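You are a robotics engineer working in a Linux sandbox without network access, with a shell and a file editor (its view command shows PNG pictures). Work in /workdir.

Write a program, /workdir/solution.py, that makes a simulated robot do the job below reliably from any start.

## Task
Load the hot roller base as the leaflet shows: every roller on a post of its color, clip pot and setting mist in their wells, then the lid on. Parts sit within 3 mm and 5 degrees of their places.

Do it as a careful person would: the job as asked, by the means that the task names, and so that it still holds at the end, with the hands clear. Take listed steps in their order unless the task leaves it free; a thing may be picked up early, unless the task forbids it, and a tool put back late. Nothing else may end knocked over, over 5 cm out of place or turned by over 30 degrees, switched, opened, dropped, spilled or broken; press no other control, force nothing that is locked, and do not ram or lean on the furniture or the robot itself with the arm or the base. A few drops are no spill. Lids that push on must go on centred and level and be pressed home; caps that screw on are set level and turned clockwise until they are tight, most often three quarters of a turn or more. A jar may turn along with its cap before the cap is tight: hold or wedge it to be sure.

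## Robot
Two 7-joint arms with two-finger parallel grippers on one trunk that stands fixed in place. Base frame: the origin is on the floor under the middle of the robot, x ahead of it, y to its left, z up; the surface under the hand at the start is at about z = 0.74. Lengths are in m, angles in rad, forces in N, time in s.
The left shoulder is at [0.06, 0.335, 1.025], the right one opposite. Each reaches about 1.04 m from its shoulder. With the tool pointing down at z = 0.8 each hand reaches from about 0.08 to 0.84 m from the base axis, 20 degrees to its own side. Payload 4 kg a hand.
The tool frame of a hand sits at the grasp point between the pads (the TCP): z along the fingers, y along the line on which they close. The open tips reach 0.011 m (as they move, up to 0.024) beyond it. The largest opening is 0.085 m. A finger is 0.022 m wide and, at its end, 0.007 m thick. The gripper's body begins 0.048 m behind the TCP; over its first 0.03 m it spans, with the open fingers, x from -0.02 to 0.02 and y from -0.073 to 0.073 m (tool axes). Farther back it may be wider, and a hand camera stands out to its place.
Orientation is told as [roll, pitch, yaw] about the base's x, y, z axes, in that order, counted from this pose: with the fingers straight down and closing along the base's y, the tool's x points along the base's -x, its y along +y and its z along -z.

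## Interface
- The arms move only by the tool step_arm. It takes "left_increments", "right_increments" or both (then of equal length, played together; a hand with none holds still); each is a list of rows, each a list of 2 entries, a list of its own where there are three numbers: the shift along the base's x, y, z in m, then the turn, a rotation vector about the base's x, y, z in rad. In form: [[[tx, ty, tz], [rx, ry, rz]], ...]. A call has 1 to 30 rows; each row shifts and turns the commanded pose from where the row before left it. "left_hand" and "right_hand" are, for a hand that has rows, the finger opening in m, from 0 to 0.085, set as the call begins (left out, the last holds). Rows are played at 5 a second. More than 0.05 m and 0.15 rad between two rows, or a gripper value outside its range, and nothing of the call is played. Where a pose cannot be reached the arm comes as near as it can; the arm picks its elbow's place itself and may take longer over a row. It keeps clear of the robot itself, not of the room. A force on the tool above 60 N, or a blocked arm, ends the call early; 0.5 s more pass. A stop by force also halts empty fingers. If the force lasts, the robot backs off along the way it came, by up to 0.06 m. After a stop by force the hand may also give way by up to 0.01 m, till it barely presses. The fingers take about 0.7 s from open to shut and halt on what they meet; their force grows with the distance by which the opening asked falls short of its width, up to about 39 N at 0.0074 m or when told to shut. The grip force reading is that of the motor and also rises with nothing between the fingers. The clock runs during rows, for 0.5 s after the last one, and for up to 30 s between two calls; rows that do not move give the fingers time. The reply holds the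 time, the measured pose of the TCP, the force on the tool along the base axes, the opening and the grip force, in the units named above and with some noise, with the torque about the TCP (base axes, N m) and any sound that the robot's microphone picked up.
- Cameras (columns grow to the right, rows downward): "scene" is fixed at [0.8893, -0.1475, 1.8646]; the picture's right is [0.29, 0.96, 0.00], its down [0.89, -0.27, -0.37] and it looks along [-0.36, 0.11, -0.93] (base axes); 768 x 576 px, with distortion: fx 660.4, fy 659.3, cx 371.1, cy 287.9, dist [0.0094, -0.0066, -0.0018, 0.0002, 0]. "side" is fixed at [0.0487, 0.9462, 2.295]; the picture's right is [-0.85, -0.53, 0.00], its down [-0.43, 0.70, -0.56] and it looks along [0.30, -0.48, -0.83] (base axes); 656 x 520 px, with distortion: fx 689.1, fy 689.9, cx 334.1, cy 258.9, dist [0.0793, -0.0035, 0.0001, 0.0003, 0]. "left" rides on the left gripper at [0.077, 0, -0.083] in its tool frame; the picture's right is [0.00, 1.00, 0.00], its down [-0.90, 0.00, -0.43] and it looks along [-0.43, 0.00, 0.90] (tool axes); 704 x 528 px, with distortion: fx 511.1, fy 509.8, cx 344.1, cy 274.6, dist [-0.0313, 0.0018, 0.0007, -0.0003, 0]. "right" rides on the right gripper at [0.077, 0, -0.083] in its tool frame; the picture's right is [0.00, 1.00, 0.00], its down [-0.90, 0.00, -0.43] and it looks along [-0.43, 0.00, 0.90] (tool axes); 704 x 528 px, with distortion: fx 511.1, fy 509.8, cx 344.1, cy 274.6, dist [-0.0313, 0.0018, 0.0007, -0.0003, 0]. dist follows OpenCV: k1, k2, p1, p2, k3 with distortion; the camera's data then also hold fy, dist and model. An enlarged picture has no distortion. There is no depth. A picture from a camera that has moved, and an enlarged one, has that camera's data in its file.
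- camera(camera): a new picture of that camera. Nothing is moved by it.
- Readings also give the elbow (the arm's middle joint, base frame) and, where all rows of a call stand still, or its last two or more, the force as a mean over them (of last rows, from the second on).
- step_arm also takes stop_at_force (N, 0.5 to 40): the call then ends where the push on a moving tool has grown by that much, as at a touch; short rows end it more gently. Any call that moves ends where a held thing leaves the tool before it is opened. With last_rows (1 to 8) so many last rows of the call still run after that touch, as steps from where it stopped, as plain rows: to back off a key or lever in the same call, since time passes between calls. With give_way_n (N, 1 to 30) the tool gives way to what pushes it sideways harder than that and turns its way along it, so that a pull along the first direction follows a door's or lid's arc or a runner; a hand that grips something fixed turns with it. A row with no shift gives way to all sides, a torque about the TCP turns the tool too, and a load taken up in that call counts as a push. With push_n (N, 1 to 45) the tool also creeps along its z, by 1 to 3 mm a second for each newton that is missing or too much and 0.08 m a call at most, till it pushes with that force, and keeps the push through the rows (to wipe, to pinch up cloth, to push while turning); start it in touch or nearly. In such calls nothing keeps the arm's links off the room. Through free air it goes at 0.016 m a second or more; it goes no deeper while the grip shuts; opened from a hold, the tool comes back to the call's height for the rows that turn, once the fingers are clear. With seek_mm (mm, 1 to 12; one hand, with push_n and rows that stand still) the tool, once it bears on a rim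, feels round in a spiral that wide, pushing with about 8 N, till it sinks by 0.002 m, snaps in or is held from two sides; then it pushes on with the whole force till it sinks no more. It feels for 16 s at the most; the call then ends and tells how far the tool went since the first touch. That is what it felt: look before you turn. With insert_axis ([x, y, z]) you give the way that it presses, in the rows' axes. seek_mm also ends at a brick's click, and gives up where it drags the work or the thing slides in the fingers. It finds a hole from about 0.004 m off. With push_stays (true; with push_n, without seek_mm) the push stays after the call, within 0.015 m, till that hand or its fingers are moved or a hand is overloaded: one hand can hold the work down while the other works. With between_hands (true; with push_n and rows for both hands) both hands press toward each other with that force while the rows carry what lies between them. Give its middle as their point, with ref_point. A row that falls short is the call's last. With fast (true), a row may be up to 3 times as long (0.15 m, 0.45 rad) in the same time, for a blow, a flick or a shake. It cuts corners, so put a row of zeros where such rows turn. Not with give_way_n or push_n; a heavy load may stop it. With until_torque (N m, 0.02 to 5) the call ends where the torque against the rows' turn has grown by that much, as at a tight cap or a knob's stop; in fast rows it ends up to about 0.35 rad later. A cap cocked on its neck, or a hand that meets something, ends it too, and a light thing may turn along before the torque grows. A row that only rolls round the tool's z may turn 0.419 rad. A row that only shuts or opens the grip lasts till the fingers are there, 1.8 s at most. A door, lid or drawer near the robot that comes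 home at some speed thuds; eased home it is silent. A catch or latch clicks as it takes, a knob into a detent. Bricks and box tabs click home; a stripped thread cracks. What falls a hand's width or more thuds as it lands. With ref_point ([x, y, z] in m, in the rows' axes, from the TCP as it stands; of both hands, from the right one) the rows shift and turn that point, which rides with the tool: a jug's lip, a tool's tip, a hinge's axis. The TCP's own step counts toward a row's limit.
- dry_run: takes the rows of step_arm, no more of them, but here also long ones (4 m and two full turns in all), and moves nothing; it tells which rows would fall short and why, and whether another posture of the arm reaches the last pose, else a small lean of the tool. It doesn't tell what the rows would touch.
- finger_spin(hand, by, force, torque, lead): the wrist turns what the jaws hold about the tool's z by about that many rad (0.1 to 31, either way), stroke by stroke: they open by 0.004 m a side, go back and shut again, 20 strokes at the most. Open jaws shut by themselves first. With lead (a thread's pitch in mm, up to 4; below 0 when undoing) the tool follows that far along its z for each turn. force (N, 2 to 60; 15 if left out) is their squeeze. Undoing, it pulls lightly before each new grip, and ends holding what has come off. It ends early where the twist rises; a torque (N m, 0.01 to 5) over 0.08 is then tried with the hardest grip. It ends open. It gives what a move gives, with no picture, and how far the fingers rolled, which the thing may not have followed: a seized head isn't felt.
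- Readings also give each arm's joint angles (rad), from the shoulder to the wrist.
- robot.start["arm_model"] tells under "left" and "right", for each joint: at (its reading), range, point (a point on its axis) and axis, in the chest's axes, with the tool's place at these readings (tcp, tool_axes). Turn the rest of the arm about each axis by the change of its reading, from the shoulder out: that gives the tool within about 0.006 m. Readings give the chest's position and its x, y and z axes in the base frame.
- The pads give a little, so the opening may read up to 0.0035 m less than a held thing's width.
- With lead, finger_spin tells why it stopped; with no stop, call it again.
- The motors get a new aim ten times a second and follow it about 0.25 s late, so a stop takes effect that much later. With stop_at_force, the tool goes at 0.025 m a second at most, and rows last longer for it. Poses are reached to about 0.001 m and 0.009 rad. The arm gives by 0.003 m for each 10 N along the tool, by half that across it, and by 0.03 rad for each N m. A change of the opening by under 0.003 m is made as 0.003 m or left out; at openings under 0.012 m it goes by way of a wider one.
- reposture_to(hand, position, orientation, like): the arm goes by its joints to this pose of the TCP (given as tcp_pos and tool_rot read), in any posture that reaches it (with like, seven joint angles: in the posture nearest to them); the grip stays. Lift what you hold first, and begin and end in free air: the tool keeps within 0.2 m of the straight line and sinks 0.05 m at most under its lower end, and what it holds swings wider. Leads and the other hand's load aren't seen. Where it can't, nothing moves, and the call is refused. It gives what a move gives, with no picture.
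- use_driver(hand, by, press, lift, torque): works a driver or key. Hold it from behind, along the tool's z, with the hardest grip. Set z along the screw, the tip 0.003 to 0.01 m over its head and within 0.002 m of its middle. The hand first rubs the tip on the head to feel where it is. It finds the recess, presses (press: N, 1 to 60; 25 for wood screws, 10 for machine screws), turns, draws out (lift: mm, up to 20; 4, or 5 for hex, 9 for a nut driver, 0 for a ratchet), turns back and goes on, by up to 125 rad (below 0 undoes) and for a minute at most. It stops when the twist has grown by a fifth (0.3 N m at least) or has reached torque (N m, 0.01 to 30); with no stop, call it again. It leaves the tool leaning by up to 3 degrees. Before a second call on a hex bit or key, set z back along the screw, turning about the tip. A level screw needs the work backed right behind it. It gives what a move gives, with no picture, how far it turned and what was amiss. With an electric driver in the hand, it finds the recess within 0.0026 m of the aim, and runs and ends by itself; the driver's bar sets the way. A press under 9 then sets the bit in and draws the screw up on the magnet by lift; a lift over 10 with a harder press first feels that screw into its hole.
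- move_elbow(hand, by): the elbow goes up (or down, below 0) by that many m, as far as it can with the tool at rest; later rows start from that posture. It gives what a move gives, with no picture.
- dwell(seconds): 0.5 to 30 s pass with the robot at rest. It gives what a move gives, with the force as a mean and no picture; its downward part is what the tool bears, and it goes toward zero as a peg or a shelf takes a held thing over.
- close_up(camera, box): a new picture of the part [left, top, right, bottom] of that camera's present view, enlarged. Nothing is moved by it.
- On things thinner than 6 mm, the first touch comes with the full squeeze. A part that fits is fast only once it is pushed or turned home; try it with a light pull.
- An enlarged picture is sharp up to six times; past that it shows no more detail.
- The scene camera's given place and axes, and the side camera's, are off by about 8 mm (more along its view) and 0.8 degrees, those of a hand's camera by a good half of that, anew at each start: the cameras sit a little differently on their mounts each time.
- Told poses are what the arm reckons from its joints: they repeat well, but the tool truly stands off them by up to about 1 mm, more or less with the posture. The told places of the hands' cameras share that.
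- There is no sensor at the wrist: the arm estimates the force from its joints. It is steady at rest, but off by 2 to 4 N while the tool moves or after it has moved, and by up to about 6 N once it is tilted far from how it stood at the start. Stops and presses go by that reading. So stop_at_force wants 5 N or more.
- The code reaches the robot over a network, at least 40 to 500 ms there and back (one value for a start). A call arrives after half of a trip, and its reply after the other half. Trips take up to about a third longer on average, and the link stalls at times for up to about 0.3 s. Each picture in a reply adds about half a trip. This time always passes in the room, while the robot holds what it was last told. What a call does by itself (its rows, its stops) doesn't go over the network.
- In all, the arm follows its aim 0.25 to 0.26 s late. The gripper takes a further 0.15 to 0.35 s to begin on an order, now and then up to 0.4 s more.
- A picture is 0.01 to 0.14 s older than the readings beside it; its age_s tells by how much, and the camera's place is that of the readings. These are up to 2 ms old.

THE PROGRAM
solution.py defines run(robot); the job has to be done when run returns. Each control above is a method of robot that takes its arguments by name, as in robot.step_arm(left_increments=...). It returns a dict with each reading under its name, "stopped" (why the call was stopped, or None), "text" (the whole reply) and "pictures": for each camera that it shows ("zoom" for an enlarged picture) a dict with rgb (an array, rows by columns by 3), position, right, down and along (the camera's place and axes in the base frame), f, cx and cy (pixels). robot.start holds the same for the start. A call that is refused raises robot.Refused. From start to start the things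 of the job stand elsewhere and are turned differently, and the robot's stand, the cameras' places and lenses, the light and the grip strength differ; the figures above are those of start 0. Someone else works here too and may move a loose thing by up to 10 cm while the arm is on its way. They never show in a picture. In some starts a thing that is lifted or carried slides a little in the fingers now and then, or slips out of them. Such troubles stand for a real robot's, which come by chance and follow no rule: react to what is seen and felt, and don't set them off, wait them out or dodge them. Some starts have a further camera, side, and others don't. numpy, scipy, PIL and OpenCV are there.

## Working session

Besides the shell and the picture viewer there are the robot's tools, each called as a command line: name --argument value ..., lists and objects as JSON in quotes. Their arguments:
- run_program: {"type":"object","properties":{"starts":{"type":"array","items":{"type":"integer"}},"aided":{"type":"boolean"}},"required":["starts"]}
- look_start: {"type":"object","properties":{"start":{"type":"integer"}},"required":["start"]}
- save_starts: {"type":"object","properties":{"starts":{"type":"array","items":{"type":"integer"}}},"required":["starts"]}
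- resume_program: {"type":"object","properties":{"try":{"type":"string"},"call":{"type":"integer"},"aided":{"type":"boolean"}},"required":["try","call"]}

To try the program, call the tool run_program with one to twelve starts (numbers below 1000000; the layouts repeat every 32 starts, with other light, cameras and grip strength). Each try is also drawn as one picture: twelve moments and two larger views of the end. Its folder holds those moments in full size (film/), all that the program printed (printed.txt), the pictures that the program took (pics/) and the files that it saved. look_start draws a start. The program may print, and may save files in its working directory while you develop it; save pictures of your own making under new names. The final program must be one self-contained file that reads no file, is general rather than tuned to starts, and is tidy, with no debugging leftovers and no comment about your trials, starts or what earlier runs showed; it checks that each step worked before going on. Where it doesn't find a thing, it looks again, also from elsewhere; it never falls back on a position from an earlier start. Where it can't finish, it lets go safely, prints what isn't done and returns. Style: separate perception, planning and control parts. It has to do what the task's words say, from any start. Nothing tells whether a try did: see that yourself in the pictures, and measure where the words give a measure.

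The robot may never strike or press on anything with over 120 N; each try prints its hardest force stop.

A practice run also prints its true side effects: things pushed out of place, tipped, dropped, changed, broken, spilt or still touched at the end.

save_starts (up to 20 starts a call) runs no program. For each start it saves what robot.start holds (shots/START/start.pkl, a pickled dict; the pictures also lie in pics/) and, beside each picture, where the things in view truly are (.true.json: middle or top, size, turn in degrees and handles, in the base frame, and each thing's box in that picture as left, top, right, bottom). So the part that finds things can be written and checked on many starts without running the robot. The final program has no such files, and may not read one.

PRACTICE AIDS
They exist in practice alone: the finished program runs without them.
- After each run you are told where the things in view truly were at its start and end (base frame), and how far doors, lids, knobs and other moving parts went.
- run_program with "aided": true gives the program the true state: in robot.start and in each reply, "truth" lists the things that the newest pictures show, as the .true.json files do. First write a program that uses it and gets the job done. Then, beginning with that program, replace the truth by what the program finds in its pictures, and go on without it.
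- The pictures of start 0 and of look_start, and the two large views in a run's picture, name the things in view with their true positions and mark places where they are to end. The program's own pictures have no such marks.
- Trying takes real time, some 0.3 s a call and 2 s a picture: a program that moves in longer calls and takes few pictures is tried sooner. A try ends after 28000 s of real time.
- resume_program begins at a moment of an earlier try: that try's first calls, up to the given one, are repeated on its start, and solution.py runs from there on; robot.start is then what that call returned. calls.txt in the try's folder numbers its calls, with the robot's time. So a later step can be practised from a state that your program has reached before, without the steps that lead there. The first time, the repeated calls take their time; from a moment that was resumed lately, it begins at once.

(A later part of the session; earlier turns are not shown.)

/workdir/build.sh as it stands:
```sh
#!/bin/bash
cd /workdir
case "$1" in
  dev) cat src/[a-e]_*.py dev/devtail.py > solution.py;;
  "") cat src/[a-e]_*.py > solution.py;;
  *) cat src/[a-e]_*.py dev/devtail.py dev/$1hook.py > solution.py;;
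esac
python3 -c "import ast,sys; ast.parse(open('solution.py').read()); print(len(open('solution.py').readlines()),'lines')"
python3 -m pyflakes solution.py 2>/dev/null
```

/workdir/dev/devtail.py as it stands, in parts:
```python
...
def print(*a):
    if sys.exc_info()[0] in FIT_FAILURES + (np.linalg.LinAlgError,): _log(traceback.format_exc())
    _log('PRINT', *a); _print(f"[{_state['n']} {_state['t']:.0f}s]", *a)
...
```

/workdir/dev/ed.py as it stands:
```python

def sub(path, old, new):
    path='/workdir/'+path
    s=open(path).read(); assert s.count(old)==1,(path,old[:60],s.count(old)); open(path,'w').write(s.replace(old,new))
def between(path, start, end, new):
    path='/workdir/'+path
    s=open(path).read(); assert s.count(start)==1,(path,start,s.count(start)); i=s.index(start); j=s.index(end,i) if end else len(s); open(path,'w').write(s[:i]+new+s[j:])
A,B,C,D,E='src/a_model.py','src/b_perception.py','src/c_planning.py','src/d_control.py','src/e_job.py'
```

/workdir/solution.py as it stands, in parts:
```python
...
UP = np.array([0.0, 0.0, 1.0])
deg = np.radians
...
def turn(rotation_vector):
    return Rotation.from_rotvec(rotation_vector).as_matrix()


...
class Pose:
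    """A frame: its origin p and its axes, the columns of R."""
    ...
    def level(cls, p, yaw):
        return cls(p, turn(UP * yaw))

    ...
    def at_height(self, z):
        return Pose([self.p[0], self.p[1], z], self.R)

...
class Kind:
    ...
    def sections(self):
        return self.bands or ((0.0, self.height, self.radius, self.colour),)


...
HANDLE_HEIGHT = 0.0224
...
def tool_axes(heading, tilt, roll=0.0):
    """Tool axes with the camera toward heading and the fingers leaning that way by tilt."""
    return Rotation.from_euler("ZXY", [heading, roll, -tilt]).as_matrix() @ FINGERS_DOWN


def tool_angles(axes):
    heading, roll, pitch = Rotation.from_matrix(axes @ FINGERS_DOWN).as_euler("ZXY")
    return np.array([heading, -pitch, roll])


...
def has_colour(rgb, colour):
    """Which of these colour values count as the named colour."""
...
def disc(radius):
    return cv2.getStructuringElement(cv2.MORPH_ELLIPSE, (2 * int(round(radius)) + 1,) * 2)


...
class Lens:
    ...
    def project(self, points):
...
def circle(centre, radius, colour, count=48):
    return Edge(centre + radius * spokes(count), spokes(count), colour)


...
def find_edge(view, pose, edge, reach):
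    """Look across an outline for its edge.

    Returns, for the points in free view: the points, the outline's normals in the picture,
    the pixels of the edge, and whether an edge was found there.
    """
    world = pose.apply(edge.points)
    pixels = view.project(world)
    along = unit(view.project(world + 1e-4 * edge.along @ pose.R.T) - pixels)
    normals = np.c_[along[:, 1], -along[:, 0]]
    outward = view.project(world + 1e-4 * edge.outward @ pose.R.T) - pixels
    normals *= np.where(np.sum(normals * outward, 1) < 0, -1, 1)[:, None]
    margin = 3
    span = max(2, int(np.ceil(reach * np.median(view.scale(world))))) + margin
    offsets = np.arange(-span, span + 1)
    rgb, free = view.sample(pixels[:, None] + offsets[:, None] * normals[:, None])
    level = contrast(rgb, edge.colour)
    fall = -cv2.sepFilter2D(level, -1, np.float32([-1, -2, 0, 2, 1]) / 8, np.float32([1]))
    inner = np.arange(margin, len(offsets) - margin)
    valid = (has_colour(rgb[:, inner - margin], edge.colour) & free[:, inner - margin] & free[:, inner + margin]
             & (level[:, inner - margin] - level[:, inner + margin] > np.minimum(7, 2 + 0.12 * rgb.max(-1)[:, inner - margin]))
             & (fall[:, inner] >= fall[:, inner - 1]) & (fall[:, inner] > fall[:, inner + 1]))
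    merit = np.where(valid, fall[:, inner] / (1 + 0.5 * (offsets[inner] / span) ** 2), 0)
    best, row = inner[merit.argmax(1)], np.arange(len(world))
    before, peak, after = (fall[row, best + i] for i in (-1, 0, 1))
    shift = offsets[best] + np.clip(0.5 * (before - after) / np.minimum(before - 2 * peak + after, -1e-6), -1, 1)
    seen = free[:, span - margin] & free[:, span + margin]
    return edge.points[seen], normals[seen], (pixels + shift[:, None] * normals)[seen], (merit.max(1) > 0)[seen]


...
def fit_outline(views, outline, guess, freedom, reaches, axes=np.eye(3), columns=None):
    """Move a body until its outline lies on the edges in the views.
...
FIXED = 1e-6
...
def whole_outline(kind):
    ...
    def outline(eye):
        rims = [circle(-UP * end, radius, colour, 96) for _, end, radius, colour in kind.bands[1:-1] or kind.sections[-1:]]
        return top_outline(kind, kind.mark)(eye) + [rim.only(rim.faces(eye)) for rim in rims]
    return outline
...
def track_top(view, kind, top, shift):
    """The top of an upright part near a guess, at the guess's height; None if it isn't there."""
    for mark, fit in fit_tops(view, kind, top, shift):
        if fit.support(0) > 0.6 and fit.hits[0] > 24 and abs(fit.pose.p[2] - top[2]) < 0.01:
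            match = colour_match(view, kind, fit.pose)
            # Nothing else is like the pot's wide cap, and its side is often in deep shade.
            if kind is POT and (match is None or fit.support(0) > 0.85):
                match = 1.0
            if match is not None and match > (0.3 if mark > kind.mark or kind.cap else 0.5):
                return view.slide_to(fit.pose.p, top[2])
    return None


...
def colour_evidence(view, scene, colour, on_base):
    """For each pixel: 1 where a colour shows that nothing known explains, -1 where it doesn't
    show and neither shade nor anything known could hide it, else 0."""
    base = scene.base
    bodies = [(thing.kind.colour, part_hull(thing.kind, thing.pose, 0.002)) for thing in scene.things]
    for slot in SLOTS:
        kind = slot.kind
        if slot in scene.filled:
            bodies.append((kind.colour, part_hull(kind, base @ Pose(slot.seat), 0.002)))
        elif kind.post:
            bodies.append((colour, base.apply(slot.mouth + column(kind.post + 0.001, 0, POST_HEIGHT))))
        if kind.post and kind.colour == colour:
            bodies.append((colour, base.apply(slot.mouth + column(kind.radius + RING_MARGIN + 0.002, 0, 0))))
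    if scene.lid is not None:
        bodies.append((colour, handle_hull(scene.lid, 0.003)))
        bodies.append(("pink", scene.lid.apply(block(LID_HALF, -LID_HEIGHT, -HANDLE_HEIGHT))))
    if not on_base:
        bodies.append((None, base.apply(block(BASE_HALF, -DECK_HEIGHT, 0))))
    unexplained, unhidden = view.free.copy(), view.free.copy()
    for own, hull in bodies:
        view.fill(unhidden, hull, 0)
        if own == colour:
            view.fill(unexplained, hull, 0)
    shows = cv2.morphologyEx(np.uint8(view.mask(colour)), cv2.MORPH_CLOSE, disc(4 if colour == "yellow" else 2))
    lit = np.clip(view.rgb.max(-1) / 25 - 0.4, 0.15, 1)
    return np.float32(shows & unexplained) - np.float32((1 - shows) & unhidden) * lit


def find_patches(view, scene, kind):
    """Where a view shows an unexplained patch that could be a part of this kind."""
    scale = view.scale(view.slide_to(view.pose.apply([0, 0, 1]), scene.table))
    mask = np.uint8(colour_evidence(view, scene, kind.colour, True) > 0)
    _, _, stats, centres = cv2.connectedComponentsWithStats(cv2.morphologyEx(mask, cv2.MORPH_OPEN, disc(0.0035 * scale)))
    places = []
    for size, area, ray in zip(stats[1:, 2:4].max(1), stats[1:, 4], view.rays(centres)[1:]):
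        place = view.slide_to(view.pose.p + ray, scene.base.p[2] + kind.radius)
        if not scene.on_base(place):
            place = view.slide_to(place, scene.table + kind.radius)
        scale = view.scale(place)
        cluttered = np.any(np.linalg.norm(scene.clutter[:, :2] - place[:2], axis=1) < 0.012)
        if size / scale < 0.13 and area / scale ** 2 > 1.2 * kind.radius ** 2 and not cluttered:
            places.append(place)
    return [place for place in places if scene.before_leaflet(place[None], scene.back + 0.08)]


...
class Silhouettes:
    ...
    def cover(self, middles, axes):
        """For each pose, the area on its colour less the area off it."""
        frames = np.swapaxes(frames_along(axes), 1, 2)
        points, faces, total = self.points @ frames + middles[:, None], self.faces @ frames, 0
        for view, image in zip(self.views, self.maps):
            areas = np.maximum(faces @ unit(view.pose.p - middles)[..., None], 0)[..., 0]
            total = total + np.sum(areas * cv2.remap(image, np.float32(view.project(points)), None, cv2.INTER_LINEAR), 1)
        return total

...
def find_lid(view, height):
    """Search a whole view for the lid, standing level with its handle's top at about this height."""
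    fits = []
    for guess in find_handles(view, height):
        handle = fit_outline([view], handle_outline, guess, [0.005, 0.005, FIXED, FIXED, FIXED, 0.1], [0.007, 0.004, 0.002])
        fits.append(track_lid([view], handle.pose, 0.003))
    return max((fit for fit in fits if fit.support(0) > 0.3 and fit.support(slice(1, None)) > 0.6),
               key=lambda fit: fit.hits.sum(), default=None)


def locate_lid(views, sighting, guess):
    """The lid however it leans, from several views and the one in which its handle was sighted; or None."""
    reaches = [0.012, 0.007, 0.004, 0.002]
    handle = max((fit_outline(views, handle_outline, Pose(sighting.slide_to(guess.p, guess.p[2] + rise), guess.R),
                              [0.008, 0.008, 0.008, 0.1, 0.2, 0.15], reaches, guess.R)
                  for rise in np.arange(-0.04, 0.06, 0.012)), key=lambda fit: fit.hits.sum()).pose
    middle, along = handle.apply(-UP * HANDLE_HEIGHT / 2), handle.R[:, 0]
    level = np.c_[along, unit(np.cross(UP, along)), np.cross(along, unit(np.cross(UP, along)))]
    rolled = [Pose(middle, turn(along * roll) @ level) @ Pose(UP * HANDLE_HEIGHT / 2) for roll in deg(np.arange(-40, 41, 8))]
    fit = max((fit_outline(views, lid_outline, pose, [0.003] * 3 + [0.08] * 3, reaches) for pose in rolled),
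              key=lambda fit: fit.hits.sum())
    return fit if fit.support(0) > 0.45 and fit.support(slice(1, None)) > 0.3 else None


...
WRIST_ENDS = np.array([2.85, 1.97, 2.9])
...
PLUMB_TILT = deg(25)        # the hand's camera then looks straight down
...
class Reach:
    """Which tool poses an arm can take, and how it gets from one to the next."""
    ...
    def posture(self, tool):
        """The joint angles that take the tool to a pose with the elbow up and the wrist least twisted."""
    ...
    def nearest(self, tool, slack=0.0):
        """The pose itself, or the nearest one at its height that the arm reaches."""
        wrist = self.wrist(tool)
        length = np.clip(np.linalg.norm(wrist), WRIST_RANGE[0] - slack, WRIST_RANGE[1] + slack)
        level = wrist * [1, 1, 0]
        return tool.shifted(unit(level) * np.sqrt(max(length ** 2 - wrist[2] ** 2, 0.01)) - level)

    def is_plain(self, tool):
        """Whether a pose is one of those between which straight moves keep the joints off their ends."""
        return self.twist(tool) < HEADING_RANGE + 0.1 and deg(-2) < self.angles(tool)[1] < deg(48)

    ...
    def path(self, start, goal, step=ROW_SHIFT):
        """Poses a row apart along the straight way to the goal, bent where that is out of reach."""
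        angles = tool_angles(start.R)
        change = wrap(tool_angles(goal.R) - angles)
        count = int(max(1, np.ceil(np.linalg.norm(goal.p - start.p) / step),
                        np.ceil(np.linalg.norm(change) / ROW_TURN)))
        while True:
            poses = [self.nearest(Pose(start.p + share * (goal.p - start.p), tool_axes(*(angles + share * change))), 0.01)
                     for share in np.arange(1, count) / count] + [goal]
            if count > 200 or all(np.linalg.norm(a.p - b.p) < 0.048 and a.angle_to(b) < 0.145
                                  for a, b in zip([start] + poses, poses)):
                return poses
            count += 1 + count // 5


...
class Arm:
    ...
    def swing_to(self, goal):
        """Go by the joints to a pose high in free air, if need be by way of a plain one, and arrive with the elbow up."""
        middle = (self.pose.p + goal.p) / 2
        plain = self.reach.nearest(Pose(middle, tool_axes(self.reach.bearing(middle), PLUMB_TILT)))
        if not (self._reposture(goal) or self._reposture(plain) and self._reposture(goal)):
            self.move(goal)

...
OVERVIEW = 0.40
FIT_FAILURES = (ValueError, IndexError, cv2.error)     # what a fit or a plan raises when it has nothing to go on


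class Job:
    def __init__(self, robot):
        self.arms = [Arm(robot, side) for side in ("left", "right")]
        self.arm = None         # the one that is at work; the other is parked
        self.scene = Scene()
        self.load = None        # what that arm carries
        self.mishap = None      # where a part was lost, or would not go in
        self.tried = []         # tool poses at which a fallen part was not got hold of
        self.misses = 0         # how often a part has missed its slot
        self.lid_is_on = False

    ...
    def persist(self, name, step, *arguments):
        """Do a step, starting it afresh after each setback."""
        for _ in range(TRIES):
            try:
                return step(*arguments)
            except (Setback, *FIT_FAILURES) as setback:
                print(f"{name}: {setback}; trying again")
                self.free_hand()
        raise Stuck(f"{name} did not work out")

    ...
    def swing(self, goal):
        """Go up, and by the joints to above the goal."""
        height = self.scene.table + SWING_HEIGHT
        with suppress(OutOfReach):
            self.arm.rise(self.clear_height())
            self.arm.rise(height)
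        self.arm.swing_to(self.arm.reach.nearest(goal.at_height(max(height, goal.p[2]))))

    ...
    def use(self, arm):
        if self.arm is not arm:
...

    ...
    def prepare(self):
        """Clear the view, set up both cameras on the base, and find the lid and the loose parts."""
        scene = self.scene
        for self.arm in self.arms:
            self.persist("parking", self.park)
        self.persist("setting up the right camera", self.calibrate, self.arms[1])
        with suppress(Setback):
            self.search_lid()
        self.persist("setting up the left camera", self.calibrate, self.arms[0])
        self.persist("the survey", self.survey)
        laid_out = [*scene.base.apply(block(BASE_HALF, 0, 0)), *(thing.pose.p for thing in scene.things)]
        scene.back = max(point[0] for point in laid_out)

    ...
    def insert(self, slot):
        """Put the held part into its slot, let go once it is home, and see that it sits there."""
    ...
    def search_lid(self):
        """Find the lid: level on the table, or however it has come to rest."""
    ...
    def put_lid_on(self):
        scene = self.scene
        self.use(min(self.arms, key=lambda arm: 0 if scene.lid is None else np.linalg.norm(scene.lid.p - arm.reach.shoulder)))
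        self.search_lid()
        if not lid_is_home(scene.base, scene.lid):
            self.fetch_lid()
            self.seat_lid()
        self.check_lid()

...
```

```bash
cd /workdir && cat > /tmp/e1.py <<'EOF'
import sys; sys.path.insert(0,'dev')
from ed import *
sub(B, '''    valid = (has_colour(rgb[:, inner - margin], edge.colour) & free[:, inner - margin] & free[:, inner + margin]
             & (level[:, inner - margin] - level[:, inner + margin] > np.minimum(7, 2 + 0.12 * rgb.max(-1)[:, inner - margin]))
''', '''    inside, outside = inner - margin, inner + margin
    valid = (has_colour(rgb[:, inside], edge.colour) & free[:, inside] & free[:, outside]
             & (level[:, inside] - level[:, outside] > np.minimum(7, 2 + 0.12 * rgb.max(-1)[:, inside]))
''')
sub(B, '''        rims = [circle(-UP * end, radius, colour, 96) for _, end, radius, colour in kind.bands[1:-1] or kind.sections[-1:]]
''', '''        sections = kind.bands[1:-1] or kind.sections[-1:]
        rims = [circle(-UP * end, radius, colour, 96) for _, end, radius, colour in sections]
''')
sub(B, "and its side is often in deep shade.", "and its side may lie in deep shade.")
sub(B, '''    _, _, stats, centres = cv2.connectedComponentsWithStats(cv2.morphologyEx(mask, cv2.MORPH_OPEN, disc(0.0035 * scale)))
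''', '''    mask = cv2.morphologyEx(mask, cv2.MORPH_OPEN, disc(0.0035 * scale))
    _, _, stats, centres = cv2.connectedComponentsWithStats(mask)
''')
sub(B, '''            total = total + np.sum(areas * cv2.remap(image, np.float32(view.project(points)), None, cv2.INTER_LINEAR), 1)
''', '''            evidence = cv2.remap(image, np.float32(view.project(points)), None, cv2.INTER_LINEAR)
            total = total + np.sum(areas * evidence, 1)
''')
sub(B, '''        handle = fit_outline([view], handle_outline, guess, [0.005, 0.005, FIXED, FIXED, FIXED, 0.1], [0.007, 0.004, 0.002])
''', '''        handle = fit_outline([view], handle_outline, guess, [0.005, 0.005, FIXED, FIXED, FIXED, 0.1],
                             [0.007, 0.004, 0.002])
''')
sub(B, '''    rolled = [Pose(middle, turn(along * roll) @ level) @ Pose(UP * HANDLE_HEIGHT / 2) for roll in deg(np.arange(-40, 41, 8))]
''', '''    rolled = [Pose(middle, turn(along * roll) @ level) @ Pose(UP * HANDLE_HEIGHT / 2)
              for roll in deg(np.arange(-40, 41, 8))]
''')
sub(C, '''            poses = [self.nearest(Pose(start.p + share * (goal.p - start.p), tool_axes(*(angles + share * change))), 0.01)
                     for share in np.arange(1, count) / count] + [goal]
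''', '''            line = [Pose(start.p + share * (goal.p - start.p), tool_axes(*(angles + share * change)))
                    for share in np.arange(1, count) / count]
            poses = [self.nearest(pose, 0.01) for pose in line] + [goal]
''')
sub(C, '''    def is_plain(self, tool):''', '''    def over(self, tool, height):
        """A pose at this height over a pose, leaning back no more than the wrist can bend up there."""
        heading, tilt, roll = tool_angles(tool.R)
        for lean in np.arange(tilt, max(tilt, PLUMB_TILT) + 0.01, deg(5)):
            pose = self.nearest(Pose([*tool.p[:2], height], tool_axes(heading, lean, roll)))
            if self.posture(pose)[5] < WRIST_ENDS[1] - 0.05:
                break
        return pose

    def is_plain(self, tool):''')
sub(D, '''        """Go by the joints to a pose high in free air, if need be by way of a plain one, and arrive with the elbow up."""''',
 '''        """Go by the joints to a pose high in free air, if need be by way of a plain one. The elbow ends up."""''')
sub(E, '''        self.arm.swing_to(self.arm.reach.nearest(goal.at_height(max(height, goal.p[2]))))''',
 '''        self.arm.swing_to(self.arm.reach.over(goal, max(height, goal.p[2])))''')
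sub(E, '''        self.use(min(self.arms, key=lambda arm: 0 if scene.lid is None else np.linalg.norm(scene.lid.p - arm.reach.shoulder)))
''', '''        if scene.lid is not None:
            self.use(min(self.arms, key=lambda arm: np.linalg.norm(scene.lid.p - arm.reach.shoulder)))
''')
sub(E, '''FIT_FAILURES = (ValueError, IndexError, cv2.error)     # what a fit or a plan raises when it has nothing to go on
''', '''# A fit or a plan that has nothing to go on raises one of the last three.
SETBACKS = (Setback, ValueError, IndexError, cv2.error)
''')
sub(E, "except (Setback, *FIT_FAILURES) as setback:", "except SETBACKS as setback:")
sub(E, '''        with suppress(Setback):
            self.search_lid()''', '''        with suppress(*SETBACKS):
            self.search_lid()''')
sub(E, '''        self.arm = None         # the one that is at work; the other is parked
''', '''        self.arm = self.arms[0]  # the one that is at work; the other is parked
''')
sub(E, '''        self.load = None        # what that arm carries
        self.mishap = None      # where a part was lost, or would not go in
        self.tried = []         # tool poses at which a fallen part was not got hold of
        self.misses = 0         # how often a part has missed its slot
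''', '''        self.load = None         # what that arm carries
        self.mishap = None       # where a part was lost, or would not go in
        self.tried = []          # tool poses at which a fallen part was not got hold of
        self.misses = 0          # how often a part has missed its slot
''')
sub(E, '''        for self.arm in self.arms:
            self.persist("parking", self.park)
''', '''        for arm in self.arms:
            self.arm = arm
            self.persist("parking", self.park)
''')
sub('dev/devtail.py', "FIT_FAILURES + (np.linalg.LinAlgError,)", "SETBACKS[1:] + (np.linalg.LinAlgError,)")
EOF
python3 /tmp/e1.py && sed -i 's#python3 -m pyflakes solution.py 2>/dev/null#[ -z "$1" ] \&\& python3 dev/unused.py solution.py; true#' build.sh && ./build.sh && python3 - <<'EOF'
import sys; sys.path.insert(0,'/workdir')
import solution as S, numpy as np
r=S.Reach(np.array([0.06,0.335,1.025]))
t=S.Pose([0.5465,0.174,0.77],S.tool_axes(S.deg(-2),S.deg(-30)))
for h in (0.8,0.9,0.93,1.0):
    p=r.over(t,h); print(h,p.p,np.degrees(S.tool_angles(p.R)),r.posture(p).round(2), r.posture(t.at_height(h)).round(2))
EOF
```

```text
2350 lines
0.8 [0.5465 0.174  0.8   ] [ -2. -30.   0.] [ 0.25  1.13  0.    0.9  -0.11  1.63 -0.2 ] [ 0.25  1.13  0.    0.9  -0.11  1.63 -0.2 ]
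0.9 [0.5465 0.174  0.9   ] [ -2. -30.   0.] [ 0.25  1.02  0.    0.8  -0.11  1.83 -0.22] [ 0.25  1.02  0.    0.8  -0.11  1.83 -0.22]
0.93 [0.5465 0.174  0.93  ] [ -2. -30.   0.] [ 0.25  1.    0.    0.75 -0.12  1.9  -0.23] [ 0.25  1.    0.    0.75 -0.12  1.9  -0.23]
1.0 [0.5465 0.174  1.    ] [ -2. -20.   0.] [ 0.27  0.8   0.    0.86 -0.08  1.82 -0.24] [ 0.25  0.97  0.    0.58 -0.13  2.1  -0.25]
```

```bash
cd /workdir && ./build.sh dev && rm -rf /tmp/src_018 && cp -r src /tmp/src_018
```

```text
2459 lines
```

run_program --starts '[96,97,99,101,102,103,105,106,107,111]' --aided true

```text
start 96: the program ran to its end; ended at 530 s after 400 calls; force stops 0; side effects: none; picture: runs/018_start96/film.png
truly, at the start (base frame, m): hot roller base middle [0.518, -0.038, 0.787], turned -32.0 degrees; large hot roller middle [0.587, 0.286, 0.775], turned -90.0 degrees; large hot roller middle [0.527, 0.409, 0.775], turned -153.0 degrees; large hot roller middle [0.566, 0.164, 0.771], turned -171.0 degrees; large hot roller middle [0.587, 0.402, 0.775], turned -90.0 degrees; medium hot roller middle [0.647, 0.344, 0.775], turned -90.0 degrees; medium hot roller middle [0.45, 0.213, 0.771], turned 92.0 degrees; medium hot roller middle [0.455, 0.327, 0.771], turned 1.0 degrees; medium hot roller middle [0.587, 0.228, 0.775], turned -90.0 degrees; small hot roller middle [0.57, 0.335, 0.775], turned -34.0 degrees; small hot roller middle [0.647, 0.402, 0.775], turned -90.0 degrees; small hot roller middle [0.435, 0.43, 0.771], turned -164.0 degrees; small hot roller middle [0.683, 0.16, 0.771], turned 33.0 degrees; clip pot middle [0.71, 0.411, 0.768], turned -19.0 degrees; setting mist middle [0.738, 0.208, 0.78], turned 26.0 degrees; roller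 set lid middle [0.608, -0.381, 0.794], turned -86.0 degrees
truly, at the end (base frame, m): hot roller base middle [0.518, -0.038, 0.787], turned -32.0 degrees; large hot roller middle [0.454, 0.069, 0.817], turned -78.0 degrees; large hot roller middle [0.595, -0.022, 0.817], turned 164.0 degrees; large hot roller middle [0.548, 0.009, 0.817], turned 169.0 degrees; large hot roller middle [0.501, 0.039, 0.817], turned -146.0 degrees; medium hot roller middle [0.518, -0.038, 0.817], turned -111.0 degrees; medium hot roller middle [0.423, 0.022, 0.817], turned -1.0 degrees; medium hot roller middle [0.471, -0.008, 0.817], turned -113.0 degrees; medium hot roller middle [0.565, -0.068, 0.817], turned -58.0 degrees; small hot roller middle [0.394, -0.024, 0.817], turned -121.0 degrees; small hot roller middle [0.536, -0.114, 0.817], turned 180.0 degrees; small hot roller middle [0.441, -0.054, 0.817], turned 62.0 degrees; small hot roller middle [0.489, -0.084, 0.817], turned 24.0 degrees; clip pot middle [0.632, -0.07, 0.798], turned -61.0 degrees; setting mist middle [0.594, -0.129, 0.81], turned -5.0 degrees; roller set lid middle [0.517, -0.038, 0.828], turned -33.0 degrees
[398 530s] The base is loaded and the lid is on.
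calls 398 sim 530 cpu 25

start 97: the program ran to its end; ended at 614 s after 394 calls; force stops 0; side effects: none; picture: runs/018_start97/film.png
truly, at the start (base frame, m): hot roller base middle [0.552, 0.052, 0.787], turned 159.0 degrees; large hot roller middle [0.438, 0.401, 0.771], turned 69.0 degrees; large hot roller middle [0.527, 0.444, 0.775], turned -90.0 degrees; large hot roller middle [0.619, 0.328, 0.775], turned 176.0 degrees; large hot roller middle [0.587, 0.502, 0.775], turned -90.0 degrees; medium hot roller middle [0.647, 0.444, 0.775], turned -90.0 degrees; medium hot roller middle [0.527, 0.328, 0.775], turned -90.0 degrees; medium hot roller middle [0.427, 0.537, 0.771], turned -3.0 degrees; medium hot roller middle [0.431, 0.321, 0.771], turned 32.0 degrees; small hot roller middle [0.422, 0.474, 0.771], turned 76.0 degrees; small hot roller middle [0.611, 0.4, 0.775], turned 159.0 degrees; small hot roller middle [0.548, 0.396, 0.775], turned -11.0 degrees; small hot roller middle [0.728, 0.511, 0.775], turned -18.0 degrees; clip pot middle [0.708, 0.435, 0.768], turned 171.0 degrees; setting mist middle [0.604, 0.259, 0.776], turned -115.0 degrees; roller set lid middle [0.559, -0.312, 0.794], turned -3.0 degrees
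truly, at the end (base frame, m): hot roller base middle [0.552, 0.052, 0.787], turned 159.0 degrees; large hot roller middle [0.481, 0.021, 0.817], turned -18.0 degrees; large hot roller middle [0.533, 0.0, 0.817], turned -104.0 degrees; large hot roller middle [0.585, -0.02, 0.817], turned 173.0 degrees; large hot roller middle [0.638, -0.039, 0.817], turned -139.0 degrees; medium hot roller middle [0.658, 0.011, 0.817], turned -175.0 degrees; medium hot roller middle [0.553, 0.052, 0.817], turned -159.0 degrees; medium hot roller middle [0.499, 0.072, 0.817], turned -22.0 degrees; medium hot roller middle [0.605, 0.031, 0.817], turned -84.0 degrees; small hot roller middle [0.625, 0.083, 0.817], turned -13.0 degrees; small hot roller middle [0.573, 0.103, 0.817], turned 110.0 degrees; small hot roller middle [0.52, 0.123, 0.817], turned -83.0 degrees; small hot roller middle [0.677, 0.063, 0.817], turned -72.0 degrees; clip pot middle [0.435, 0.061, 0.798], turned 126.0 degrees; setting mist middle [0.46, 0.126, 0.81], turned -134.0 degrees; roller set lid middle [0.552, 0.052, 0.828], turned -21.0 degrees
[394 614s] The base is loaded and the lid is on.
calls 394 sim 614 cpu 28

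start 99: the program ran to its end; ended at 697 s after 499 calls; force stops 0; side effects: none; picture: runs/018_start99/film.png
truly, at the start (base frame, m): hot roller base middle [0.585, 0.12, 0.787], turned -90.0 degrees; large hot roller middle [0.446, 0.378, 0.771], turned 172.0 degrees; large hot roller middle [0.584, 0.469, 0.775], turned 93.0 degrees; large hot roller middle [0.682, 0.317, 0.771], turned -163.0 degrees; large hot roller middle [0.587, 0.552, 0.775], turned -90.0 degrees; medium hot roller middle [0.487, 0.323, 0.771], turned -2.0 degrees; medium hot roller middle [0.528, 0.393, 0.775], turned 167.0 degrees; medium hot roller middle [0.447, 0.578, 0.771], turned 147.0 degrees; medium hot roller middle [0.587, 0.378, 0.775], turned -90.0 degrees; small hot roller middle [0.452, 0.474, 0.771], turned -139.0 degrees; small hot roller middle [0.686, 0.424, 0.775], turned 84.0 degrees; small hot roller middle [0.526, 0.567, 0.775], turned 120.0 degrees; small hot roller middle [0.692, 0.368, 0.775], turned 8.0 degrees; clip pot middle [0.673, 0.559, 0.768], turned -172.0 degrees; setting mist middle [0.734, 0.451, 0.78], turned -173.0 degrees; roller set lid middle [0.572, -0.228, 0.794], turned 91.0 degrees
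truly, at the end (base frame, m): hot roller base middle [0.585, 0.12, 0.787], turned -90.0 degrees; large hot roller middle [0.641, 0.175, 0.817], turned 150.0 degrees; large hot roller middle [0.641, 0.12, 0.817], turned 23.0 degrees; large hot roller middle [0.641, 0.232, 0.817], turned -160.0 degrees; large hot roller middle [0.641, 0.064, 0.817], turned -137.0 degrees; medium hot roller middle [0.586, 0.232, 0.817], turned -13.0 degrees; medium hot roller middle [0.586, 0.176, 0.817], turned 118.0 degrees; medium hot roller middle [0.586, 0.064, 0.817], turned 86.0 degrees; medium hot roller middle [0.585, 0.12, 0.817], turned -133.0 degrees; small hot roller middle [0.531, 0.232, 0.817], turned 169.0 degrees; small hot roller middle [0.53, 0.176, 0.817], turned 58.0 degrees; small hot roller middle [0.53, 0.064, 0.817], turned 64.0 degrees; small hot roller middle [0.531, 0.12, 0.817], turned -36.0 degrees; clip pot middle [0.618, 0.006, 0.798], turned -130.0 degrees; setting mist middle [0.55, 0.008, 0.81], turned -146.0 degrees; roller set lid middle [0.586, 0.12, 0.828], turned 90.0 degrees
[407 529s] the setting mist: it does not go in; trying again
[498 697s] The base is loaded and the lid is on.
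calls 498 sim 697 cpu 30

start 101: the program ran to its end; ended at 545 s after 411 calls; force stops 0; side effects: none; picture: runs/018_start101/film.png
truly, at the start (base frame, m): hot roller base middle [0.567, 0.003, 0.787], turned -174.0 degrees; large hot roller middle [0.637, 0.336, 0.775], turned -90.0 degrees; large hot roller middle [0.563, 0.467, 0.775], turned -165.0 degrees; large hot roller middle [0.764, 0.214, 0.771], turned 98.0 degrees; large hot roller middle [0.476, 0.341, 0.771], turned 145.0 degrees; medium hot roller middle [0.697, 0.394, 0.775], turned -90.0 degrees; medium hot roller middle [0.577, 0.278, 0.775], turned -90.0 degrees; medium hot roller middle [0.502, 0.408, 0.771], turned -86.0 degrees; medium hot roller middle [0.637, 0.278, 0.775], turned -90.0 degrees; small hot roller middle [0.556, 0.328, 0.775], turned -38.0 degrees; small hot roller middle [0.697, 0.452, 0.775], turned -90.0 degrees; small hot roller middle [0.601, 0.4, 0.775], turned 180.0 degrees; small hot roller middle [0.697, 0.336, 0.775], turned -90.0 degrees; clip pot middle [0.763, 0.415, 0.768], turned -90.0 degrees; setting mist middle [0.773, 0.34, 0.78], turned 95.0 degrees; roller set lid middle [0.581, -0.303, 0.794], turned 179.0 degrees
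truly, at the end (base frame, m): hot roller base middle [0.567, 0.002, 0.787], turned -174.0 degrees; large hot roller middle [0.518, -0.059, 0.817], turned -166.0 degrees; large hot roller middle [0.685, -0.041, 0.817], turned 149.0 degrees; large hot roller middle [0.628, -0.047, 0.817], turned 74.0 degrees; large hot roller middle [0.572, -0.052, 0.817], turned 115.0 degrees; medium hot roller middle [0.623, 0.008, 0.817], turned 178.0 degrees; medium hot roller middle [0.567, 0.002, 0.817], turned -113.0 degrees; medium hot roller middle [0.511, -0.004, 0.817], turned 179.0 degrees; medium hot roller middle [0.679, 0.014, 0.817], turned -136.0 degrees; small hot roller middle [0.505, 0.05, 0.817], turned -75.0 degrees; small hot roller middle [0.673, 0.069, 0.817], turned -139.0 degrees; small hot roller middle [0.561, 0.057, 0.817], turned 131.0 degrees; small hot roller middle [0.617, 0.063, 0.817], turned -131.0 degrees; clip pot middle [0.458, -0.044, 0.798], turned -101.0 degrees; setting mist middle [0.452, 0.025, 0.81], turned 57.0 degrees; roller set lid middle [0.567, 0.003, 0.828], turned -174.0 degrees
[411 545s] The base is loaded and the lid is on.
calls 411 sim 545 cpu 26

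start 102: the program ran to its end; ended at 642 s after 424 calls; force stops 0; side effects: none; picture: runs/018_start102/film.png
truly, at the start (base frame, m): hot roller base middle [0.689, -0.057, 0.787], turned 76.0 degrees; large hot roller middle [0.687, 0.286, 0.775], turned -90.0 degrees; large hot roller middle [0.52, 0.368, 0.771], turned 66.0 degrees; large hot roller middle [0.739, 0.163, 0.771], turned -79.0 degrees; large hot roller middle [0.546, 0.285, 0.771], turned 118.0 degrees; medium hot roller middle [0.747, 0.344, 0.775], turned -90.0 degrees; medium hot roller middle [0.627, 0.228, 0.775], turned -90.0 degrees; medium hot roller middle [0.522, 0.208, 0.771], turned 39.0 degrees; medium hot roller middle [0.625, 0.383, 0.775], turned -117.0 degrees; small hot roller middle [0.642, 0.329, 0.775], turned 5.0 degrees; small hot roller middle [0.829, 0.163, 0.771], turned 8.0 degrees; small hot roller middle [0.679, 0.373, 0.775], turned -25.0 degrees; small hot roller middle [0.74, 0.256, 0.775], turned -81.0 degrees; clip pot middle [0.75, 0.411, 0.768], turned -54.0 degrees; setting mist middle [0.832, 0.303, 0.78], turned 36.0 degrees; roller set lid middle [0.644, -0.356, 0.794], turned 3.0 degrees
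truly, at the end (base frame, m): hot roller base middle [0.689, -0.057, 0.787], turned 76.0 degrees; large hot roller middle [0.65, 0.012, 0.817], turned -108.0 degrees; large hot roller middle [0.608, -0.153, 0.817], turned -4.0 degrees; large hot roller middle [0.635, -0.044, 0.817], turned -129.0 degrees; large hot roller middle [0.622, -0.098, 0.817], turned 56.0 degrees; medium hot roller middle [0.663, -0.166, 0.817], turned -140.0 degrees; medium hot roller middle [0.703, -0.003, 0.817], turned -96.0 degrees; medium hot roller middle [0.676, -0.112, 0.817], turned 43.0 degrees; medium hot roller middle [0.689, -0.057, 0.817], turned -74.0 degrees; small hot roller middle [0.729, -0.125, 0.817], turned -23.0 degrees; small hot roller middle [0.715, -0.179, 0.817], turned 6.0 degrees; small hot roller middle [0.743, -0.071, 0.817], turned -40.0 degrees; small hot roller middle [0.757, -0.016, 0.817], turned -101.0 degrees; clip pot middle [0.683, 0.062, 0.798], turned -139.0 degrees; setting mist middle [0.751, 0.045, 0.81], turned -26.0 degrees; roller set lid middle [0.689, -0.058, 0.828], turned 76.0 degrees
[386 572s] the lid: it slipped out of the fingers; trying again
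[424 642s] The base is loaded and the lid is on.
calls 424 sim 642 cpu 27

start 103: the program ran to its end; ended at 679 s after 483 calls; force stops 0; side effects: none; picture: runs/018_start103/film.png
truly, at the start (base frame, m): hot roller base middle [0.531, -0.024, 0.787], turned -174.0 degrees; large hot roller middle [0.43, 0.361, 0.771], turned -79.0 degrees; large hot roller middle [0.541, 0.358, 0.775], turned -90.0 degrees; large hot roller middle [0.672, 0.158, 0.771], turned 133.0 degrees; large hot roller middle [0.551, 0.431, 0.775], turned -141.0 degrees; medium hot roller middle [0.65, 0.294, 0.775], turned 11.0 degrees; medium hot roller middle [0.564, 0.297, 0.775], turned 164.0 degrees; medium hot roller middle [0.439, 0.275, 0.771], turned -62.0 degrees; medium hot roller middle [0.452, 0.218, 0.771], turned 101.0 degrees; small hot roller middle [0.46, 0.413, 0.771], turned 110.0 degrees; small hot roller middle [0.648, 0.402, 0.775], turned -176.0 degrees; small hot roller middle [0.601, 0.358, 0.775], turned -90.0 degrees; small hot roller middle [0.731, 0.302, 0.775], turned -9.0 degrees; clip pot middle [0.727, 0.379, 0.768], turned -90.0 degrees; setting mist middle [0.565, 0.166, 0.776], turned -84.0 degrees; roller set lid middle [0.55, -0.311, 0.794], turned -33.0 degrees
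truly, at the end (base frame, m): hot roller base middle [0.531, -0.024, 0.787], turned -174.0 degrees; large hot roller middle [0.481, -0.085, 0.817], turned -162.0 degrees; large hot roller middle [0.593, -0.074, 0.817], turned -120.0 degrees; large hot roller middle [0.649, -0.069, 0.817], turned 115.0 degrees; large hot roller middle [0.537, -0.08, 0.817], turned -172.0 degrees; medium hot roller middle [0.643, -0.014, 0.817], turned -36.0 degrees; medium hot roller middle [0.476, -0.03, 0.817], turned 121.0 degrees; medium hot roller middle [0.587, -0.019, 0.817], turned -57.0 degrees; medium hot roller middle [0.531, -0.025, 0.817], turned 9.0 degrees; small hot roller middle [0.47, 0.025, 0.817], turned 30.0 degrees; small hot roller middle [0.582, 0.035, 0.817], turned 138.0 degrees; small hot roller middle [0.527, 0.03, 0.817], turned -130.0 degrees; small hot roller middle [0.638, 0.041, 0.817], turned -45.0 degrees; clip pot middle [0.422, -0.069, 0.798], turned -118.0 degrees; setting mist middle [0.416, 0.0, 0.81], turned -119.0 degrees; roller set lid middle [0.532, -0.025, 0.828], turned 5.0 degrees
[338 430s] the setting mist: it slipped out of the fingers; trying again
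[481 679s] The base is loaded and the lid is on.
calls 481 sim 679 cpu 34

start 105: the program ran to its end; ended at 593 s after 425 calls; force stops 0; side effects: none; picture: runs/018_start105/film.png
truly, at the start (base frame, m): hot roller base middle [0.63, 0.024, 0.787], turned -91.0 degrees; large hot roller middle [0.478, 0.472, 0.771], turned 73.0 degrees; large hot roller middle [0.565, 0.464, 0.775], turned 122.0 degrees; large hot roller middle [0.643, 0.336, 0.775], turned 61.0 degrees; large hot roller middle [0.637, 0.452, 0.775], turned -90.0 degrees; medium hot roller middle [0.738, 0.289, 0.775], turned 47.0 degrees; medium hot roller middle [0.577, 0.278, 0.775], turned -90.0 degrees; medium hot roller middle [0.51, 0.379, 0.771], turned -14.0 degrees; medium hot roller middle [0.472, 0.278, 0.771], turned 161.0 degrees; small hot roller middle [0.576, 0.352, 0.775], turned 103.0 degrees; small hot roller middle [0.74, 0.471, 0.775], turned 157.0 degrees; small hot roller middle [0.637, 0.394, 0.775], turned -90.0 degrees; small hot roller middle [0.772, 0.207, 0.771], turned 177.0 degrees; clip pot middle [0.778, 0.366, 0.768], turned -41.0 degrees; setting mist middle [0.615, 0.218, 0.776], turned -104.0 degrees; roller set lid middle [0.598, -0.329, 0.794], turned -161.0 degrees
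truly, at the end (base frame, m): hot roller base middle [0.63, 0.024, 0.787], turned -91.0 degrees; large hot roller middle [0.685, 0.023, 0.817], turned 3.0 degrees; large hot roller middle [0.687, 0.135, 0.817], turned 86.0 degrees; large hot roller middle [0.684, -0.033, 0.817], turned 31.0 degrees; large hot roller middle [0.686, 0.079, 0.817], turned 159.0 degrees; medium hot roller middle [0.632, 0.137, 0.817], turned 32.0 degrees; medium hot roller middle [0.628, -0.032, 0.817], turned -40.0 degrees; medium hot roller middle [0.63, 0.025, 0.817], turned -22.0 degrees; medium hot roller middle [0.631, 0.08, 0.817], turned 152.0 degrees; small hot roller middle [0.574, -0.031, 0.817], turned 51.0 degrees; small hot roller middle [0.577, 0.137, 0.817], turned 125.0 degrees; small hot roller middle [0.576, 0.081, 0.817], turned -84.0 degrees; small hot roller middle [0.574, 0.026, 0.817], turned 141.0 degrees; clip pot middle [0.662, -0.089, 0.798], turned -134.0 degrees; setting mist middle [0.592, -0.088, 0.81], turned -119.0 degrees; roller set lid middle [0.63, 0.024, 0.828], turned -92.0 degrees
[425 593s] The base is loaded and the lid is on.
calls 425 sim 593 cpu 30

start 106: the program ran to its end; ended at 579 s after 401 calls; force stops 0; side effects: none; picture: runs/018_start106/film.png
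truly, at the start (base frame, m): hot roller base middle [0.525, 0.015, 0.787], turned 161.0 degrees; large hot roller middle [0.588, 0.293, 0.775], turned -160.0 degrees; large hot roller middle [0.421, 0.272, 0.771], turned -107.0 degrees; large hot roller middle [0.58, 0.205, 0.771], turned 164.0 degrees; large hot roller middle [0.587, 0.452, 0.775], turned -90.0 degrees; medium hot roller middle [0.647, 0.394, 0.775], turned -90.0 degrees; medium hot roller middle [0.563, 0.386, 0.775], turned -91.0 degrees; medium hot roller middle [0.527, 0.452, 0.775], turned -90.0 degrees; medium hot roller middle [0.51, 0.352, 0.775], turned -53.0 degrees; small hot roller middle [0.445, 0.41, 0.771], turned -156.0 degrees; small hot roller middle [0.654, 0.293, 0.775], turned -8.0 degrees; small hot roller middle [0.474, 0.458, 0.771], turned -173.0 degrees; small hot roller middle [0.71, 0.256, 0.775], turned 4.0 degrees; clip pot middle [0.725, 0.375, 0.768], turned 93.0 degrees; setting mist middle [0.643, 0.456, 0.78], turned -123.0 degrees; roller set lid middle [0.6, -0.313, 0.794], turned -81.0 degrees
truly, at the end (base frame, m): hot roller base middle [0.525, 0.015, 0.787], turned 161.0 degrees; large hot roller middle [0.454, -0.019, 0.817], turned 176.0 degrees; large hot roller middle [0.507, -0.037, 0.817], turned 175.0 degrees; large hot roller middle [0.614, -0.073, 0.817], turned 141.0 degrees; large hot roller middle [0.56, -0.056, 0.817], turned -145.0 degrees; medium hot roller middle [0.631, -0.021, 0.817], turned 169.0 degrees; medium hot roller middle [0.578, -0.004, 0.817], turned -175.0 degrees; medium hot roller middle [0.525, 0.015, 0.817], turned -173.0 degrees; medium hot roller middle [0.472, 0.033, 0.817], turned -120.0 degrees; small hot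 roller middle [0.49, 0.086, 0.817], turned 129.0 degrees; small hot roller middle [0.649, 0.031, 0.817], turned -68.0 degrees; small hot roller middle [0.543, 0.067, 0.817], turned 140.0 degrees; small hot roller middle [0.596, 0.049, 0.817], turned -26.0 degrees; clip pot middle [0.407, 0.02, 0.798], turned 48.0 degrees; setting mist middle [0.429, 0.086, 0.81], turned -169.0 degrees; roller set lid middle [0.526, 0.015, 0.828], turned -18.0 degrees
[401 579s] The base is loaded and the lid is on.
calls 401 sim 579 cpu 26

start 107: the program ran to its end; ended at 720 s after 420 calls; force stops 0; side effects: none; picture: runs/018_start107/film.png
truly, at the start (base frame, m): hot roller base middle [0.519, 0.098, 0.787], turned -133.0 degrees; large hot roller middle [0.519, 0.383, 0.775], turned -84.0 degrees; large hot roller middle [0.527, 0.444, 0.775], turned -90.0 degrees; large hot roller middle [0.647, 0.328, 0.775], turned -90.0 degrees; large hot roller middle [0.467, 0.493, 0.771], turned 92.0 degrees; medium hot roller middle [0.657, 0.385, 0.775], turned -105.0 degrees; medium hot roller middle [0.527, 0.328, 0.775], turned -90.0 degrees; medium hot roller middle [0.527, 0.502, 0.775], turned -90.0 degrees; medium hot roller middle [0.581, 0.363, 0.775], turned -9.0 degrees; small hot roller middle [0.446, 0.423, 0.771], turned -175.0 degrees; small hot roller middle [0.644, 0.479, 0.775], turned -93.0 degrees; small hot roller middle [0.443, 0.314, 0.771], turned 171.0 degrees; small hot roller middle [0.741, 0.499, 0.775], turned -123.0 degrees; clip pot middle [0.732, 0.43, 0.768], turned -96.0 degrees; setting mist middle [0.739, 0.342, 0.78], turned -33.0 degrees; roller set lid middle [0.535, -0.274, 0.794], turned -72.0 degrees
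truly, at the end (base frame, m): hot roller base middle [0.519, 0.098, 0.787], turned -133.0 degrees; large hot roller middle [0.598, 0.101, 0.817], turned -28.0 degrees; large hot roller middle [0.637, 0.141, 0.817], turned -153.0 degrees; large hot roller middle [0.56, 0.06, 0.817], turned -108.0 degrees; large hot roller middle [0.521, 0.019, 0.817], turned 59.0 degrees; medium hot roller middle [0.558, 0.138, 0.817], turned -111.0 degrees; medium hot roller middle [0.481, 0.057, 0.817], turned -93.0 degrees; medium hot roller middle [0.597, 0.179, 0.817], turned -125.0 degrees; medium hot roller middle [0.519, 0.097, 0.817], turned -15.0 degrees; small hot roller middle [0.479, 0.136, 0.817], turned 112.0 degrees; small hot roller middle [0.557, 0.217, 0.817], turned -120.0 degrees; small hot roller middle [0.441, 0.095, 0.817], turned 102.0 degrees; small hot roller middle [0.518, 0.176, 0.817], turned -156.0 degrees; clip pot middle [0.465, -0.009, 0.798], turned -89.0 degrees; setting mist middle [0.415, 0.04, 0.81], turned -33.0 degrees; roller set lid middle [0.52, 0.098, 0.828], turned 46.0 degrees
[420 720s] The base is loaded and the lid is on.
calls 420 sim 720 cpu 31

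start 111: the program ran to its end; ended at 865 s after 443 calls; force stops 0; side effects: none; picture: runs/018_start111/film.png
truly, at the start (base frame, m): hot roller base middle [0.557, -0.141, 0.787], turned 6.0 degrees; large hot roller middle [0.558, 0.282, 0.775], turned 82.0 degrees; large hot roller middle [0.452, 0.231, 0.771], turned 45.0 degrees; large hot roller middle [0.616, 0.115, 0.771], turned 87.0 degrees; large hot roller middle [0.47, 0.31, 0.771], turned -94.0 degrees; medium hot roller middle [0.647, 0.294, 0.775], turned -90.0 degrees; medium hot roller middle [0.514, 0.186, 0.775], turned -60.0 degrees; medium hot roller middle [0.52, 0.37, 0.775], turned -51.0 degrees; medium hot roller middle [0.587, 0.178, 0.775], turned -90.0 degrees; small hot roller middle [0.458, 0.377, 0.771], turned -152.0 degrees; small hot roller middle [0.731, 0.193, 0.775], turned 46.0 degrees; small hot roller middle [0.582, 0.337, 0.775], turned -58.0 degrees; small hot roller middle [0.706, 0.105, 0.771], turned 121.0 degrees; clip pot middle [0.713, 0.315, 0.768], turned -90.0 degrees; setting mist middle [0.639, 0.24, 0.78], turned -157.0 degrees; roller set lid middle [0.539, -0.438, 0.794], turned -151.0 degrees
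truly, at the end (base frame, m): hot roller base middle [0.557, -0.141, 0.787], turned 6.0 degrees; large hot roller middle [0.552, -0.086, 0.817], turned 38.0 degrees; large hot roller middle [0.44, -0.099, 0.817], turned 0.0 degrees; large hot roller middle [0.607, -0.081, 0.817], turned 71.0 degrees; large hot roller middle [0.496, -0.093, 0.817], turned -144.0 degrees; medium hot roller middle [0.647, 0.294, 0.775], turned -90.0 degrees; medium hot roller middle [0.514, 0.186, 0.775], turned -60.0 degrees; medium hot roller middle [0.52, 0.37, 0.775], turned -51.0 degrees; medium hot roller middle [0.587, 0.178, 0.775], turned -90.0 degrees; small hot roller middle [0.458, 0.377, 0.771], turned -152.0 degrees; small hot roller middle [0.731, 0.193, 0.775], turned 46.0 degrees; small hot roller middle [0.582, 0.337, 0.775], turned -58.0 degrees; small hot roller middle [0.706, 0.105, 0.771], turned 121.0 degrees; clip pot middle [0.713, 0.315, 0.768], turned -90.0 degrees; setting mist middle [0.639, 0.24, 0.78], turned -157.0 degrees; roller set lid middle [0.539, -0.438, 0.794], turned -151.0 degrees
[80 176s] the large roller: it does not sit in the fingers as it should; trying again
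[277 530s] the medium roller: none was to be had where it stood; trying again
[302 579s] the medium roller: none was to be had where it stood; trying again
[323 624s] the medium roller: none was to be had where it stood; trying again
[348 672s] the medium roller: none was to be had where it stood; trying again
[369 716s] the medium roller: none was to be had where it stood; trying again
[394 766s] the medium roller: none was to be had where it stood; trying again
[419 816s] the medium roller: none was to be had where it stood; trying again
[440 860s] the medium roller: none was to be had where it stood; trying again
[441 862s] Giving up: the medium roller did not work out.
[443 865s] Not done: 4 x medium roller, 4 x small roller, 1 x clip pot, 1 x setting mist, lid
calls 443 sim 865 cpu 86
```

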